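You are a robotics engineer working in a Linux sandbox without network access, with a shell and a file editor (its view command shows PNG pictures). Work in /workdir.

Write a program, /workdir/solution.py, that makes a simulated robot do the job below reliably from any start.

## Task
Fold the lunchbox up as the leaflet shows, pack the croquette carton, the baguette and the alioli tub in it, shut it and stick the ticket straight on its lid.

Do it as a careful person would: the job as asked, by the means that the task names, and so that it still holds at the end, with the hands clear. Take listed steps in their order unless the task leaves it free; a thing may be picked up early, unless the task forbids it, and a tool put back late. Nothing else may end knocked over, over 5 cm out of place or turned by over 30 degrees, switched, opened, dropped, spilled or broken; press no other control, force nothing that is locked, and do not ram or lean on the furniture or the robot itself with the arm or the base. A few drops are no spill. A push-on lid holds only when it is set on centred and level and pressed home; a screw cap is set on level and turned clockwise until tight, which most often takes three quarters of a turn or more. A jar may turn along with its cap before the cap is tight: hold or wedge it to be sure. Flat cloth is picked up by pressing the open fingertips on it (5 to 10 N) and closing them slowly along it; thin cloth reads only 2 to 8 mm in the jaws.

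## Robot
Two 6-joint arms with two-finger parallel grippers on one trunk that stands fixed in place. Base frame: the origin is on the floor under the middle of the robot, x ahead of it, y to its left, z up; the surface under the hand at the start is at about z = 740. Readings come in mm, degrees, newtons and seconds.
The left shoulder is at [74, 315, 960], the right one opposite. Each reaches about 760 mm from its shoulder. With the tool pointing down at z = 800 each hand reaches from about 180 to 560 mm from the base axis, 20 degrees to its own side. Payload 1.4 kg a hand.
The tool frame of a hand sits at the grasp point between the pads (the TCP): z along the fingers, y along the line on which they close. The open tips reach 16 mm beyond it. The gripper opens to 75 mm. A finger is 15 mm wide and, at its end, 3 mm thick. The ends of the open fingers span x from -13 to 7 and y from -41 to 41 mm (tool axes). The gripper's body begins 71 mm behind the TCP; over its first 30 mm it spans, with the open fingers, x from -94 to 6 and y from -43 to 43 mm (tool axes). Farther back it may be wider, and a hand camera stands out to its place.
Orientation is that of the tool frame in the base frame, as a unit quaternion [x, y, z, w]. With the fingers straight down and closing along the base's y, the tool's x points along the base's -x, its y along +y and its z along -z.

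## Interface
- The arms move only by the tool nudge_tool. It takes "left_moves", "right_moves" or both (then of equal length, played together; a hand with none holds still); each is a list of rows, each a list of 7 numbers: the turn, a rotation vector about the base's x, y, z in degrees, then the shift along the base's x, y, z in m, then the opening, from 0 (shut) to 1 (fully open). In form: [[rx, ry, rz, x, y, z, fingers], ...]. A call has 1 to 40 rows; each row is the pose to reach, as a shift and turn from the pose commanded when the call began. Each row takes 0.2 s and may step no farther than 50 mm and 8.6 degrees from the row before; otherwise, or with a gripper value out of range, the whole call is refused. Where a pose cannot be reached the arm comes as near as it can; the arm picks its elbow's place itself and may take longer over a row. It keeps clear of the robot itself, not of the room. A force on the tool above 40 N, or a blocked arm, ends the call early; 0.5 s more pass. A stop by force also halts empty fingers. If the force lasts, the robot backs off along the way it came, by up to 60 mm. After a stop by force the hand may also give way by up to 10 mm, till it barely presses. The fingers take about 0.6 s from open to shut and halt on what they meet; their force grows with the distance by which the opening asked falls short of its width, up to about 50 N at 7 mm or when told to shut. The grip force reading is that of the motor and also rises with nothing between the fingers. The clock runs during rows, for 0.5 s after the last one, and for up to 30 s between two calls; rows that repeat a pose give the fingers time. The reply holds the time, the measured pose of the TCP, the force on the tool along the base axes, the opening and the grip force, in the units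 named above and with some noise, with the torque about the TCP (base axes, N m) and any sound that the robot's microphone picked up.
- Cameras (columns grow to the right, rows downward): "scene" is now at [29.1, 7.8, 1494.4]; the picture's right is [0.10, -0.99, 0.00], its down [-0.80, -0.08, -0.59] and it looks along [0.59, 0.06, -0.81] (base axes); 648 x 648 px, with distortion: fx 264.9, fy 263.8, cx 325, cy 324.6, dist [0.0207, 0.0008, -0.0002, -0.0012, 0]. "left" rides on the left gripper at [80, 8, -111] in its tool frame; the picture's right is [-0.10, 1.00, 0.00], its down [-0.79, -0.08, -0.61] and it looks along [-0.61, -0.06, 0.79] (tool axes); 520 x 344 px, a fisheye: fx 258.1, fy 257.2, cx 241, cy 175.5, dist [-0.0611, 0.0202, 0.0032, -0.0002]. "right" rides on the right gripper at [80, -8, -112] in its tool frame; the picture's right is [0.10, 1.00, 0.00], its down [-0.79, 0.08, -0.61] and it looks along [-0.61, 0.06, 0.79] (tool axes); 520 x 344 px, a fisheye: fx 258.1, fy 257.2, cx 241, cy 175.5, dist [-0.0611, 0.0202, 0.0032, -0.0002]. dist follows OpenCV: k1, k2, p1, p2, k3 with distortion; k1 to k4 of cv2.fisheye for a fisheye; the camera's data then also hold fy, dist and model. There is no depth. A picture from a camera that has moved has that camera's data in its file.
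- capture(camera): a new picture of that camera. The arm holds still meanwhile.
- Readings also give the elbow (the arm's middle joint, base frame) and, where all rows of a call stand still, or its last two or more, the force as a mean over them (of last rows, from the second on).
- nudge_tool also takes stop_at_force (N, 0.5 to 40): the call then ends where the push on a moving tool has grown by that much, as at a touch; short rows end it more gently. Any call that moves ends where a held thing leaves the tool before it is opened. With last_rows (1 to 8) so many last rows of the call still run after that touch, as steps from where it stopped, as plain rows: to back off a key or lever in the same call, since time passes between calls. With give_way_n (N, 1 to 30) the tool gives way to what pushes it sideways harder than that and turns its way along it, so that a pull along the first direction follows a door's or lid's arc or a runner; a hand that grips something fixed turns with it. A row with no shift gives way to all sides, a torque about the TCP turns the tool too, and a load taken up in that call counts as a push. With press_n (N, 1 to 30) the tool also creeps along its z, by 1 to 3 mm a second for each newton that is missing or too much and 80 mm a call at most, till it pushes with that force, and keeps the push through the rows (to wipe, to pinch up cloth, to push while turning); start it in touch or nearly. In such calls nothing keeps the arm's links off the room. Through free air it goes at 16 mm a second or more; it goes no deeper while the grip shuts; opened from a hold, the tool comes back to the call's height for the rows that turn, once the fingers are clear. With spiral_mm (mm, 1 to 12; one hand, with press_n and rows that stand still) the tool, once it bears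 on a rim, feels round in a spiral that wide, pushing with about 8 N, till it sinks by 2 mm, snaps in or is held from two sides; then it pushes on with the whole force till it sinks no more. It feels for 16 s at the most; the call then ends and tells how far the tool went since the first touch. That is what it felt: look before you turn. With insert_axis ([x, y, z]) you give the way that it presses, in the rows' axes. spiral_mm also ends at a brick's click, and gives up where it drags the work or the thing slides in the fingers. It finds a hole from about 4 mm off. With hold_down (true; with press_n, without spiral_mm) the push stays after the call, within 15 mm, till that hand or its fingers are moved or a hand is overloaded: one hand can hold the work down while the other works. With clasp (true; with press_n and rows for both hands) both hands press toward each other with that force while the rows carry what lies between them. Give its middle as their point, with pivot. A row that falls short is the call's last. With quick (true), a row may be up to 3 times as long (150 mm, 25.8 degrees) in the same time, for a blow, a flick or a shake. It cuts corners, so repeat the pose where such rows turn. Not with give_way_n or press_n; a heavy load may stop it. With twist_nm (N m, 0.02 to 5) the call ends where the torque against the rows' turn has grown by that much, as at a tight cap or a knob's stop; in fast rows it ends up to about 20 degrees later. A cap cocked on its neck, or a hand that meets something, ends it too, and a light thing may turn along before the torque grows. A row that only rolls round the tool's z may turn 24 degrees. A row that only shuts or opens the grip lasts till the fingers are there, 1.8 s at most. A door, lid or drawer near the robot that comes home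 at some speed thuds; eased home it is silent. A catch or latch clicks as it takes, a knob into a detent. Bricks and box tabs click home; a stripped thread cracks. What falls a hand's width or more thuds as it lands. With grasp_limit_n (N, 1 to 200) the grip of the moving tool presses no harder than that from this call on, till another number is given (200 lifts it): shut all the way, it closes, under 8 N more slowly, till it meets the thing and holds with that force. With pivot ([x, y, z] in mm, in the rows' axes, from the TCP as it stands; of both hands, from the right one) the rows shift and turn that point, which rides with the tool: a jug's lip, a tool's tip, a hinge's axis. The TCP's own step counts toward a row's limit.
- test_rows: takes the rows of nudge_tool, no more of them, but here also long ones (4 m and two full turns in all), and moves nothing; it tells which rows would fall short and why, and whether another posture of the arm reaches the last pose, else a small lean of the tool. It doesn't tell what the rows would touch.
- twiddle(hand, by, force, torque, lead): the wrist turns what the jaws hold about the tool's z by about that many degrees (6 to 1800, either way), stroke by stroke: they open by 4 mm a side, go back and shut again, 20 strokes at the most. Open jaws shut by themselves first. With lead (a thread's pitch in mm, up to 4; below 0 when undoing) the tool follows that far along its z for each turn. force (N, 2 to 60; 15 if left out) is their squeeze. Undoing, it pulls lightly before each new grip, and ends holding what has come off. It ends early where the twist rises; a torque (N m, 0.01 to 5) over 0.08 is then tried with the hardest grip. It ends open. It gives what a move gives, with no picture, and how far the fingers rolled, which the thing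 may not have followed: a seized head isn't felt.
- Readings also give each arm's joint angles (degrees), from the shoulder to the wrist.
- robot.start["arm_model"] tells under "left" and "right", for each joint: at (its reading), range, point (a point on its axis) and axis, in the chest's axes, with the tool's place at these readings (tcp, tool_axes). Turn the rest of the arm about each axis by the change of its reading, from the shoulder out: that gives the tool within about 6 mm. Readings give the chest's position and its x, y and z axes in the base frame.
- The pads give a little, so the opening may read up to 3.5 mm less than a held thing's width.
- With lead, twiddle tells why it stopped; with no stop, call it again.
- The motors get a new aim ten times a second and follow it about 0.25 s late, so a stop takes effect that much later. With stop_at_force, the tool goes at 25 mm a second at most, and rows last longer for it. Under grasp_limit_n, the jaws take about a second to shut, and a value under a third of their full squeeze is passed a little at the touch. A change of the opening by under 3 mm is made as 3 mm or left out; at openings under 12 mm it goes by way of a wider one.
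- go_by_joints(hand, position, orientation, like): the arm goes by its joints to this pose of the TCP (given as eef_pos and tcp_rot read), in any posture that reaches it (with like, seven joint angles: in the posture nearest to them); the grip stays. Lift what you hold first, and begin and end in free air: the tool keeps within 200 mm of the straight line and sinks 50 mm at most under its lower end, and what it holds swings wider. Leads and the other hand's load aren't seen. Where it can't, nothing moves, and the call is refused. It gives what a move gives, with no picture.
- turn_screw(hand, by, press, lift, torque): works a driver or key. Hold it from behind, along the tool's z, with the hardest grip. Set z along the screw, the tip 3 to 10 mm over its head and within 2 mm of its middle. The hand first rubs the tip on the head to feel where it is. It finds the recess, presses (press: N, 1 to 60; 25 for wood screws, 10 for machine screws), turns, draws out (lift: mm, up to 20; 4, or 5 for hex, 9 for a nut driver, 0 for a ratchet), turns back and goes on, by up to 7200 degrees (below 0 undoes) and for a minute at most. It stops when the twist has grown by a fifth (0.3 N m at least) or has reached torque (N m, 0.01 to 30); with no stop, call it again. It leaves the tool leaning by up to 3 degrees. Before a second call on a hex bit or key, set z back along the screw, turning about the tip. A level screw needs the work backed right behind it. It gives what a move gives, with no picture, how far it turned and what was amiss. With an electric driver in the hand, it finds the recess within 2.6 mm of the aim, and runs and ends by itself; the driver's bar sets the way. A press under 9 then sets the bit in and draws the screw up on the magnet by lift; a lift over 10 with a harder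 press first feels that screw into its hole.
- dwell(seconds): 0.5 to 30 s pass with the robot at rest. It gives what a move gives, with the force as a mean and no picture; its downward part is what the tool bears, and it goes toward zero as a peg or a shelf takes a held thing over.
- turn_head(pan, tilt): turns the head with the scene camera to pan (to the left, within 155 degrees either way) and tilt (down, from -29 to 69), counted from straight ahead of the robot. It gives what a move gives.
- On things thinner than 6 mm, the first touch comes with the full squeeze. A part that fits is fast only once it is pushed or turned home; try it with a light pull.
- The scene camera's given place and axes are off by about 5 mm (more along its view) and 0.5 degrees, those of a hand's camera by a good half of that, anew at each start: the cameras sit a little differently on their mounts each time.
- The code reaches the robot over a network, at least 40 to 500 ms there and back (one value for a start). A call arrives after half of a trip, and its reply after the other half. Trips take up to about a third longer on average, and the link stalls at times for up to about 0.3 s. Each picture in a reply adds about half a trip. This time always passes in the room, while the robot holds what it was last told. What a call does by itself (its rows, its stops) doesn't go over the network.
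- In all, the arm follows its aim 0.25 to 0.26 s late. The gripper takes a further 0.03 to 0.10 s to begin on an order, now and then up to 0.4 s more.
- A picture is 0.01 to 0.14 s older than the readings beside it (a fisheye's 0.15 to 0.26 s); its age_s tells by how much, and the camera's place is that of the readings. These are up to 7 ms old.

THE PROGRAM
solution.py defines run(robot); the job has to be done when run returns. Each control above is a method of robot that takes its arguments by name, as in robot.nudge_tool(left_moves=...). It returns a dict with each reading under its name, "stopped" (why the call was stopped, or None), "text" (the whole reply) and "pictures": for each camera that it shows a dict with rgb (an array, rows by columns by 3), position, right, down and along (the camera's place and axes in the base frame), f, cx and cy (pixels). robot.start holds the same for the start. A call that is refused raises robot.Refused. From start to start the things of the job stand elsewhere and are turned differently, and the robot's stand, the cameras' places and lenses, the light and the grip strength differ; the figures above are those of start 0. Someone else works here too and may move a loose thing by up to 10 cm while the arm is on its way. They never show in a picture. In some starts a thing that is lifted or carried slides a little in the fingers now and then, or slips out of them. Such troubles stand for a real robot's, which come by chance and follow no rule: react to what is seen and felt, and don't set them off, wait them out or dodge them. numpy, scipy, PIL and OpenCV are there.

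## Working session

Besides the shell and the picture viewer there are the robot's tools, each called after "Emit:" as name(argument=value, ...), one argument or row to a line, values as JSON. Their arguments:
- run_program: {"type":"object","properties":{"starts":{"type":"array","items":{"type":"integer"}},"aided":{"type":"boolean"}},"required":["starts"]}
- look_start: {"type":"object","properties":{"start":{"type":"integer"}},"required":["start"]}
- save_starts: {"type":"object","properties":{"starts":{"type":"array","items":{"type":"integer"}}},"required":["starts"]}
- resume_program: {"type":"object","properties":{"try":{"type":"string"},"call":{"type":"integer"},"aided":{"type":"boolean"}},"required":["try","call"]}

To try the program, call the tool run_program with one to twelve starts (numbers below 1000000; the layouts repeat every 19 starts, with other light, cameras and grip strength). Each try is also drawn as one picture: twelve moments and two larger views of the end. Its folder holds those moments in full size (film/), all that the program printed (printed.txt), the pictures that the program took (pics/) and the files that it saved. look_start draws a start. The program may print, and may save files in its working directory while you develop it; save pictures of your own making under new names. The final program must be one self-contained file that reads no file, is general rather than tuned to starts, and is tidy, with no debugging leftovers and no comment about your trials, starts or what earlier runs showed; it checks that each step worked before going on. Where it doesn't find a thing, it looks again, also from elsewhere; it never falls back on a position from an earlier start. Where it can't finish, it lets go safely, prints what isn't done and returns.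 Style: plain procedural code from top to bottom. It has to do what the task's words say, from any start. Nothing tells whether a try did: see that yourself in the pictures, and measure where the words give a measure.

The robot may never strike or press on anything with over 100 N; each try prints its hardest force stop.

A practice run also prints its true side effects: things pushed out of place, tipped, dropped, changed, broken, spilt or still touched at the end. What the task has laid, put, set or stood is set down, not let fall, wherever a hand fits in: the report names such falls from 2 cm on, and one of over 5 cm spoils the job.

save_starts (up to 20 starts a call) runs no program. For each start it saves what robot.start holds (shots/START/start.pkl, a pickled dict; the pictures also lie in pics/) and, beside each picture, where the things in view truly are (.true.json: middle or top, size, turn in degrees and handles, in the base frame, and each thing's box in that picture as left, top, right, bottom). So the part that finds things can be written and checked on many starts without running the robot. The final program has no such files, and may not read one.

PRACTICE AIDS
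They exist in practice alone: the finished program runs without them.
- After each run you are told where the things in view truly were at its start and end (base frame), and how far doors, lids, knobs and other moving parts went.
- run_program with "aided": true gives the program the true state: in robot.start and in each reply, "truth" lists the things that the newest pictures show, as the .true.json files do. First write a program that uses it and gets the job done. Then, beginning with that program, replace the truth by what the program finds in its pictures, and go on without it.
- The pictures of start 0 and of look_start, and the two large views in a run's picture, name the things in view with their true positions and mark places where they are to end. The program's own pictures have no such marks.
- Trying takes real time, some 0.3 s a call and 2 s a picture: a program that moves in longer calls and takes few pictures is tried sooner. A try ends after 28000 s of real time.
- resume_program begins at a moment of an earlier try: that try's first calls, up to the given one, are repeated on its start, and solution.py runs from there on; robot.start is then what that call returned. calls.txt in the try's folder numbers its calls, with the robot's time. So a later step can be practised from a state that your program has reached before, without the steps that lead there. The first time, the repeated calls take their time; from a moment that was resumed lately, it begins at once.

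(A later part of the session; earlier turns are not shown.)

```bash
cd /workdir && ls && wc -l src/*.py
```

```text
boxm.py
build.py
cal5.py
core.py
data
dbg.py
dev.py
dry.py
e1.py
e2.py
lib0.py
lid.py
mk.py
model.py
pack.py
pics
runs
shots
solution.py
src
start0
steps.py
ticket.py
tmp
  398 src/a_motion.py
  117 src/b_model.py
  203 src/c_sight.py
  416 src/d_tray.py
  190 src/e_pack.py
  160 src/f_lid.py
   57 src/g_ticket.py
   68 src/h_run.py
 1609 total
```

```bash
cd /workdir && cat src/a_motion.py src/b_model.py
```

```text
"""Folds the lunchbox, packs it, shuts it and sticks the ticket on its lid. Units: mm, degrees, newtons."""
import re

import cv2
import numpy as np
from scipy.ndimage import map_coordinates
from scipy.spatial.transform import Rotation

HANDS = ("left", "right")
SIDE = {"left": 1, "right": -1}
OTHER = {"left": "right", "right": "left"}
TABLE = 740.0
UP = np.array([0.0, 0.0, 1.0])
DOWN = np.diag([-1.0, 1.0, -1.0])

# What is known so far: the arms, the cameras, the box with its folds, and the other things.
S = {}


class Trouble(Exception):
    """A step did not go as it should."""


def require(condition, complaint):
    if not condition:
        raise Trouble(complaint)


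# ---------------------------------------------------------------- geometry

def vec(*v):
    return np.array(v, float)


def sin(a):
    return np.sin(np.radians(a))


def cos(a):
    return np.cos(np.radians(a))


def norm(v):
    return np.linalg.norm(v, axis=-1)


def unit(v):
    return v / (norm(v)[..., None] + 1e-9)


def rot(v):
    return cv2.Rodrigues(np.radians(np.asarray(v, float)))[0]


def rotvec(R):
    return np.degrees(Rotation.from_matrix(R).as_rotvec())


def turned(yaw):
    return rot([0, 0, yaw])


def heading(v):
    return np.degrees(np.arctan2(v[1], v[0]))


def wrapped(angle, period=360):
    return (angle + period / 2) % period - period / 2


def cross(a, b):
    return a[..., [1, 2, 0]] * b[..., [2, 0, 1]] - a[..., [2, 0, 1]] * b[..., [1, 2, 0]]


# ---------------------------------------------------------------- the arms

JOINTS = [0, 1, 3, 4, 5, 6]
STIFFNESS = vec(80, 80, 80, 10, 10, 10)
FRICTION = vec(0.4, -0.11, -0.1, 0.25, 0.64, 0.64)
FRICTION_GROWTH = vec(0, 0.00343, 0.00373, 0.0091, 0.0032, 0)
SAG = vec(0, 0.13, 0.15, 0, 0, 0)
FLEX = vec(0, 0.0003, 0.0002, 0.0021, 0.002, 0.01)
TIP = vec(1, 0, 14.5)
PALM = vec(6, 0, -71)

# An arm's calibration: joint offsets, turn and shift of its camera, turn and shift of its shoulder.
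USUAL_CALIBRATION = vec(0, 0.85, -0.1, 0, 0, 0, 0, 0, 0, 0, 0, -2.5, 0, -0.8, 0, 0, 0, 0)
CALIBRATION_SPREAD = vec(0.4, 0.4, 0.5, 3, 3, 3, 0.25, 0.25, 0.25, 3, 3, 2.5, 0.4, 0.4, 0.7, 12, 9, 4)


def setup(robot):
    S.update(robot=robot, last=robot.start, clicks=0, braced={}, anchor=None, held=None, packed=[], folds={}, things={},
             scene=dict(calibration=np.zeros(6)))
    chest = UP * round(robot.start["chest position"][2])
    for hand in HANDS:
        model, picture = robot.start["arm_model"][hand], robot.start["pictures"][hand]
        S[hand] = dict(at=np.array(model["at"])[JOINTS], limits=np.array(model["range"])[JOINTS],
                       points=np.array(model["point"])[JOINTS] + chest, axes=unit(np.array(model["axis"])[JOINTS]),
                       tcp=model["tcp"] + chest, tool=Rotation.from_matrix(np.array(model["tool_axes"]).T).as_matrix(),
                       calibration=USUAL_CALIBRATION, gap=min(75.0, robot.start[hand + "_finger_gap"]), extra=np.zeros(3))
        read_joints(hand)
        forget_aim(hand)
        p, R = chain(hand, S[hand]["q"])[:2]
        S[hand]["mount"] = (R.T @ (picture["position"] - p), R.T @ camera_axes(picture))


def camera_axes(picture):
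    return Rotation.from_matrix(np.c_[picture["right"], picture["down"], picture["along"]]).as_matrix()


def chain(hand, q):
    """The TCP, the tool's axes and the joints' points and axes, as the robot reckons them."""
    arm = S[hand]
    R, t, points, axes = np.eye(3), np.zeros(3), np.empty((6, 3)), np.empty((6, 3))
    for i in range(6):
        points[i], axes[i] = R @ arm["points"][i] + t, R @ arm["axes"][i]
        R = R @ rot(arm["axes"][i] * (q[i] - arm["at"][i]))
        t = points[i] - R @ arm["points"][i]
    return R @ arm["tcp"] + t, R @ arm["tool"], points, axes


def true_chain(hand, q, calibration=None):
    """The same as they really are, with the point between the fingertips in place of the TCP."""
    c = S[hand]["calibration"] if calibration is None else calibration
    _, R, points, axes = chain(hand, q)
    flex = -FLEX * cross(axes, points[5] + R @ [30, 0, 70] - points)[:, 2]
    p, R, points, axes = chain(hand, q + c[:6] + flex)
    B = rot(c[12:15])
    t = points[0] + c[15:] - B @ points[0]
    return B @ (p + R @ TIP) + t, B @ R, points @ B.T + t, axes @ B.T


def solve(hand, p, R, q, model=true_chain):
    """The joint angles near q for a pose, and by how much they miss it."""
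    limits = S[hand]["limits"]
    for _ in range(50):
        now, R_now, points, axes = model(hand, q)
        error = np.r_[p - now, 150 * cv2.Rodrigues(R @ R_now.T)[0].ravel()]
        if norm(error) < 0.02:
            break
        J = np.r_[cross(axes, now - points).T, 150 * axes.T]
        step = np.degrees(np.linalg.solve(J.T @ J + 30 * np.eye(6), J.T @ error))
        q = np.clip(q + step * min(1, 15 / np.abs(step).max()), limits[:, 0] + 2, limits[:, 1] - 2)
    return q, norm(error)


def read_joints(hand):
    q = np.array(S["last"][hand + "_joint angles"])[JOINTS]
    S[hand]["q"] = solve(hand, np.array(S["last"][hand + "_eef_pos"]), chain(hand, q)[1], q, chain)[0]


def forget_aim(hand):
    S[hand].update(aim=S[hand]["q"], goal=S[hand]["q"], force=np.zeros(6))


def tip_pose(hand):
    return true_chain(hand, S[hand]["q"])[:2]


def goal_pose(hand):
    return true_chain(hand, S[hand]["goal"])[:2]


def gap_of(hand):
    return S["last"][hand + "_finger_gap"]


def take(reply):
    S["last"] = reply
    S["clicks"] += sum(line.count("click") for line in reply["text"].split("\n") if line.startswith("heard"))
    for hand in HANDS:
        read_joints(hand)
    return reply


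def short_rows(rows):
    """Rows of joint aims, with more put between them where one would be too long."""
    out = [{hand: (S[hand]["aim"], None) for hand in rows[0]}]
    for row in rows:
        before, parts = out[-1], 1
        for hand in row:
            (p0, R0), (p1, R1) = chain(hand, before[hand][0])[:2], chain(hand, row[hand][0])[:2]
            parts = max(parts, int(norm(p1 - p0) / 46) + 1, int(norm(rotvec(R1 @ R0.T)) / 8.2) + 1)
        for k in np.arange(1, parts + 1) / parts:
            out.append({hand: (before[hand][0] * (1 - k) + q * k, gap) for hand, (q, gap) in row.items()})
    return out[1:]


def aim_anew(hand):
    """Gives the arm a known aim again after a row has fallen short."""
    for shift in (0, 8, 20):
        p, R = chain(hand, S[hand]["q"])[:2]
        p = p + shift * vec(1, SIDE[hand] / 2, 0.5)
        try:
            take(S["robot"].go_by_joints(hand=hand, position=p.tolist(), orientation=Rotation.from_matrix(R).as_quat().tolist()))
        except S["robot"].Refused:
            continue
        forget_aim(hand)
        S[hand]["aim"] = solve(hand, p, R, S[hand]["q"], chain)[0]
        return
    forget_aim(hand)


def send(aims, **options):
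    """Plays each hand's list of (joint aim, gap)."""
    rows = [{hand: a[min(i, len(a) - 1)] for hand, a in aims.items()} for i in range(max(map(len, aims.values())))]
    while rows:
        rows, moves = short_rows(rows), {}
        part = rows[:40]
        for hand in part[0]:
            p0, R0 = chain(hand, S[hand]["aim"])[:2]
            poses = [(*chain(hand, row[hand][0])[:2], row[hand][1]) for row in part]
            moves[hand + "_moves"] = [np.r_[rotvec(R @ R0.T), (p - p0) / 1000, np.clip(gap / 75, 0, 1)].tolist() for p, R, gap in poses]
        reply = take(S["robot"].nudge_tool(**moves, **options))
        for hand in part[0]:
            S[hand]["aim"], S[hand]["gap"] = part[-1][hand]
        if not reply["stopped"]:
            rows = rows[40:]
            for hand in HANDS:
                if hand + " hand out of reach" in reply["text"]:
                    aim_anew(hand)
        elif "left the tool" in reply["text"]:
            row = int(re.search(r"stopped\D*(\d+)", reply["text"]).group(1))
            rows = [{**{hand: (S[hand]["aim"], S[hand]["gap"]) for hand in HANDS}, **r} for r in rows[min(row, len(part)) - 1:]]
            for hand in HANDS:
                S[hand]["aim"] = S[hand]["q"]
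        else:
            for hand in HANDS:
                forget_aim(hand)
            raise Trouble("a hand was stopped on its way")


def way(p=None, R=None, gap=None, force=(0, 0, 0), torque=(0, 0, 0), lever=0.0, speed=150.0, rows=1):
    """A waypoint for the fingertips. The force is to act so far along the tool's y; None keeps what is."""
    return dict(p=p, R=R, gap=gap, force=vec(*force), torque=vec(*torque), lever=lever, speed=speed, rows=rows)


def trace(hand, ways):
    """The joint angles, gap and wrench for each row along the ways."""
    q, gap, wrench = S[hand]["goal"], S[hand]["gap"], S[hand]["force"]
    p, R = goal_pose(hand)
    steps = []
    for w in ways:
        p1, R1, gap = (old if w[key] is None else w[key] for key, old in (("p", p), ("R", R), ("gap", gap)))
        wrench1 = np.r_[w["force"], cross(w["lever"] * R1[:, 1], w["force"]) + 1000 * w["torque"]]
        turn = rotvec(R1 @ R.T)
        count = int(np.ceil(max(w["rows"], norm(p1 - p) / (0.2 * w["speed"]), norm(turn) / min(6.5, 2 + 0.04 * w["speed"]))))
        for k in np.arange(1, count + 1) / count:
            q, miss = solve(hand, p + (p1 - p) * k, rot(turn * k) @ R, q)
            if miss > 15:
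                raise Trouble("a place is out of reach")
            steps.append((q, gap, wrench + (wrench1 - wrench) * k))
        p, R, wrench = p1, R1, wrench1
    return steps


def push_offset(hand, q, wrench):
    """How far the soft joints have to be aimed beyond q to exert the wrench."""
    p, _, points, axes = true_chain(hand, q)
    return np.degrees((cross(axes, p - points) @ wrench[:3] + axes @ wrench[3:]) / 1000 / STIFFNESS)


def dead_band(hand, q):
    """How far each joint's aim has to lead before the joint moves; it grows with the weight that the joint bears."""
    _, R, points, axes = chain(hand, q)
    levers = points[4] - points
    levers[4] = points[5] + 100 * R[:, 2] - points[4]
    return FRICTION + FRICTION_GROWTH * np.abs(cross(axes, levers)[:, 2])


def compensate(hand, steps):
    before, limits, aims = S[hand]["q"], S[hand]["limits"], []
    for q, gap, wrench in steps:
        push, band = push_offset(hand, q, wrench), dead_band(hand, q)
        side = np.clip((q - before) / 0.06, -1, 1)
        side = np.where((np.abs(push) > 0.5 * band) & (np.abs(q - before) <= 0.15), np.sign(push), side)
        aims.append((np.clip(q + push + side * band - SAG, limits[:, 0] + 0.5, limits[:, 1] - 0.5), gap))
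        before = q
    return aims


def move(ways, squeeze=None):
    """Takes each hand along its ways; squeeze limits the grip from now on."""
    steps = {hand: trace(hand, w) for hand, w in ways.items()}
    aims, S["braced"] = S["braced"], {}
    for hand in steps:
        aims[hand] = compensate(hand, steps[hand])
        S[hand]["goal"], _, S[hand]["force"] = steps[hand][-1]
    send(aims, **({"grasp_limit_n": squeeze} if squeeze else {}))


def go(hand, *ways, squeeze=None):
    move({hand: ways}, squeeze)


def settle(hand, tolerance=1.0):
    """Corrects the aim until the fingertips are at their goal."""
    arm = S[hand]
    for _ in range(4):
        if norm(tip_pose(hand)[0] - goal_pose(hand)[0]) <= tolerance:
            return
        error, lead, band = arm["goal"] - arm["q"], arm["aim"] - arm["q"], dead_band(hand, arm["q"])
        pulling = (np.sign(lead) == np.sign(error)) & (np.abs(lead) > 0.6 * band)
        aim = np.where(pulling, arm["aim"] + error, arm["goal"] + 0.9 * np.sign(error) * band - SAG)
        send({hand: [(np.where(np.abs(error) > 0.07, aim, arm["q"] + 0.5 * lead), arm["gap"])]})


def relax(hand):
    """Takes all push off the hand where it stands."""
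    S[hand].update(goal=S[hand]["q"], force=np.zeros(6))
    send({hand: [(S[hand]["q"], S[hand]["gap"])] * 2})


def brace(hand, point, force=(0, 0, 0), torque=(0, 0, 0)):
    """Has the hand bear this load as well, from the other hand's next move on."""
    arm, force = S[hand], vec(*force)
    wrench = arm["force"] + np.r_[force, cross(point - goal_pose(hand)[0], force) + 1000 * vec(*torque)]
    S["braced"] = {hand: [(arm["goal"] + push_offset(hand, arm["goal"], wrench) - SAG, arm["gap"])]}


def follow(hand, *ways, limit=5.0, stride=12.0, braced=False):
    """Goes along the ways in short calls, and after each adds the push that it takes to keep the fingertips on them."""
    arm = S[hand]
    extra = arm["extra"] * np.any(arm["force"])
    for w in ways:
        (p0, R0), gap0, force0 = goal_pose(hand), arm["gap"], arm["force"][:3] - extra
        turn = rotvec(w["R"] @ R0.T)
        count = int(np.ceil(max(1, (norm(w["p"] - p0) + abs(w["gap"] - gap0) / 2) / stride)))
        for k in np.arange(1, count + 1) / count:
            part = dict(w, p=p0 + (w["p"] - p0) * k, R=rot(turn * k) @ R0, gap=gap0 + (w["gap"] - gap0) * k,
                        force=force0 + (w["force"] - force0) * k + extra)
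            if braced:
                brace(OTHER[hand], part["p"], -part["force"])
            go(hand, part, dict(part, rows=1))
            p, _, points, axes = true_chain(hand, arm["q"])
            levers = cross(axes, p - points)
            extra = extra + 0.7 * np.linalg.solve(levers.T @ (levers / STIFFNESS[:, None]) / 1000, part["p"] - p)
            arm["extra"] = extra = unit(extra) * min(limit, norm(extra))


def bearing(hand, p):
    return heading(S[hand]["points"][0] - p) % 360


def attitude(camera, swing=0.0, tilt=0.0):
    """The tool with its camera toward that azimuth, swung toward the camera and tilted toward a finger."""
    return turned(camera - 180) @ rot([tilt, 0, 0]) @ rot([0, -swing, 0]) @ DOWN


def wrist_turn(hand, p, R):
    return wrapped(heading(cross(UP, R[:, 1])) - bearing(hand, p))


def posture(hand, p, R):
    """The joint angles for a pose that is well within reach, or None."""
    q, miss = solve(hand, p, R, vec(bearing(hand, p) - 180, 30, 90, 20, 90, -wrist_turn(hand, p, R)))
    return q if miss < 1 and q[2] > 28 and abs(q[3]) < 80 and abs(q[5]) < 111 else None


def hover(hand, p, R=None, gap=None, speed=250):
    """A way to p in free air, with the tool leant toward the shoulder as far as it takes to get there."""
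    R = goal_pose(hand)[1] if R is None else R
    axis = unit(cross(UP, S[hand]["points"][0] - p))
    lean = next((a for a in range(0, 61, 4) if posture(hand, p, rot(a * axis) @ R) is not None), 0)
    return way(p, rot(lean * axis) @ R, gap, speed=speed)


def travel(hand, p, R, gap=None, speed=220):
    """Ways through free air that turn the wrist the way round that its range allows."""
    p0, R0 = goal_pose(hand)
    turn0, turn1 = wrist_turn(hand, p0, R0), wrist_turn(hand, p, R)
    lean0, lean1 = attitude(bearing(hand, p0) + turn0).T @ R0, attitude(bearing(hand, p) + turn1).T @ R
    ways = []
    for k in (0.25, 0.5, 0.75, 1):
        between = p0 + (p - p0) * k
        upright = attitude(bearing(hand, between) + turn0 + (turn1 - turn0) * k)
        ways.append(hover(hand, between, upright @ rot(k * rotvec(lean1 @ lean0.T)) @ lean0, gap, speed))
    return ways


def above(p, height):
    return vec(p[0], p[1], TABLE + height)


def lift(hand, height=130):
    p = goal_pose(hand)[0]
    go(hand, way(p + 15 * UP, speed=50), hover(hand, above(p, height)))


def park(*hands):
    """Takes the hands up and aside, out of the scene camera's view of the table."""
    ways = {}
    for hand in hands:
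        p, home = goal_pose(hand)[0], vec(250, SIDE[hand] * 430, 980)
        if norm(p - home) > 5:
            ways[hand] = [hover(hand, above(p, max(p[2] - TABLE, 160))), way(home, attitude(180, 5), speed=250), way(gap=75, rows=2)]
    if ways:
        move(ways, 200)


# ---------------------------------------------------------------- the lunchbox
# Its frame: u toward the lid, v to the left, z up from the table. A fold is 0 when flat and 90 when done.

def mirrored(half):
    return [(u, -v) for u, v in half[::-1]]


def make_panels():
    """Each panel's parent, a point on its crease, the crease's direction and its outline in the flat blank."""
    panels = {}
    for name, parent, u, half in (
            ("base", "table", 61.5, [(-61.5, 103.2), (61.5, 103.2)]),
            ("front", "base", -61.5, [(-113.5, 0.01), (-116.5, 7.5), (-124, 11), (-124, 99.8), (-61.5, 99.8)]),
            ("back", "base", 61.5, [(61.5, 99.8), (124.5, 99.8)]),
            ("lid", "back", 124.5, [(124.5, 91.7), (244.5, 91.7)]),
            ("tuck", "lid", 244.5, [(244.5, 87.2), (281, 87), (291, 83.5), (298.3, 76), (301, 66)])):
        panels[name] = (parent, vec(u, 0, 1.5), vec(0, -np.sign(u), 0), half + mirrored(half))
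    ear = [(65, 99.8), (65, 152.8), (69, 156.8), (106.6, 156.8), (120.4, 134), (122.5, 99.8)]
    for hand, side in SIDE.items():
        for name, parent, v, outline in (
                ("front ear", "front", 99.8, [(-u, v) for u, v in ear[::-1]]),
                ("back ear", "back", 99.8, ear),
                ("outer", "base", 103.2, [(-62.5, 103.2), (-62.5, 166.3), (62.5, 166.3), (62.5, 103.2)]),
                ("top", hand + " outer", 166.3, [(-59, 166.3), (-59, 173.1), (59, 173.1), (59, 166.3)]),
                ("inner", hand + " top", 173.1, [(-58.3, 173.1), (-55.8, 234.3), (55.8, 234.3), (58.3, 173.1)]),
                ("wing", "lid", 91.7, [(127, 91.7), (130.6, 105.3), (140.3, 119.6), (156.4, 133), (178.6, 145.7), (219.7, 145.7), (238, 91.7)])):
            panels[hand + " " + name] = (parent, vec(0, side * v, 1.5), vec(side, 0, 0), outline if side > 0 else mirrored(outline))
    return panels


def rim(outline, step):
    """Points along an outline, and the outward direction at each."""
    corners = np.c_[outline, np.zeros(len(outline))]
    sense = np.sign(cross(corners, np.roll(corners, -1, 0))[:, 2].sum())
    points, outward = [], []
    for a, b in zip(corners, np.roll(corners, -1, 0)):
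        count = int(round(norm(b - a) / step))
        points += [a + (b - a) * (k + 0.5) / count for k in range(count)]
        outward += [sense * cross(unit(b - a), UP)] * count
    return np.array(points), np.array(outward)


def make_chart():
    """The number of the panel at each half millimetre of the flat blank."""
    chart = np.full((1280, 1280), 255, np.uint8)
    for number, panel in enumerate(PANELS.values()):
        cv2.fillPoly(chart, [np.int32((np.array(panel[3]) + 320) * 32)], number, shift=4)
    return chart


PANELS = make_panels()
RIMS = [rim(panel[3], 6) for panel in PANELS.values()]
CHART = make_chart()


def panel_frames(box, folds):
    """For each panel the turn and shift that take it from the flat blank to where it is."""
    frames = {"table": (turned(box[2]), vec(box[0], box[1], TABLE))}
    for name, (parent, crease, axis, _) in PANELS.items():
        (R0, t0), R = frames[parent], rot(axis * folds.get(name, 0.0))
        frames[name] = (R0 @ R, t0 + R0 @ (crease - R @ crease))
    return list(frames.values())[1:]


def box_rims(frames):
    return np.concatenate([(points + 1.5 * UP) @ R.T + t for (points, _), (R, t) in zip(RIMS, frames)])


def first_hit(frames, eye, directions):
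    """How far each ray from the eye goes before it meets a panel, and that panel's number."""
    depth, panel = np.full(len(directions), np.inf), np.full(len(directions), -1)
    for number, (R, t) in enumerate(frames):
        origin, d = (eye - t) @ R, directions @ R
        reach = (1.5 - origin[2]) / (d[:, 2] + 1e-12)
        cell = np.clip((origin[:2] + reach[:, None] * d[:, :2] + 320) * 2 + 0.5, 0, 1279).astype(int)
        hit = (CHART[cell[:, 1], cell[:, 0]] == number) & (reach > 0) & (reach < depth)
        depth[hit], panel[hit] = reach[hit], number
    return depth, panel


def along(*direction):
    return turned(S["box"][2]) @ vec(*direction)


def at(u, v, z):
    return above(S["box"], 0) + along(u, v, z)


def in_box(p):
    return (p - at(0, 0, 0)) @ turned(S["box"][2])


def held(camera, swing=0.0, tilt=0.0):
    return attitude(S["box"][2] + camera, swing, tilt)


def fold(name):
    return S["folds"].get(name, 0.0)


def curl_of(hand):
    return fold(hand + " top") + fold(hand + " inner")


# ---------------------------------------------------------------- the other things
# Each is kept as its middle's x and y and the heading of its length.

SIZES = {"baguette": vec(129, 41, 31), "croquette carton": vec(110, 52, 32), "alioli tub": vec(56, 56, 43),
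         "ticket": vec(80, 60, 75), "feeder": vec(118, 120, 75)}


def distance_to(name, points):
    place, size = S["things"][name], SIZES[name]
    local = (points - above(place, size[2] / 2)) @ turned(place[2])
    return norm(np.maximum(np.abs(local) - size / 2, 0)).min()
```

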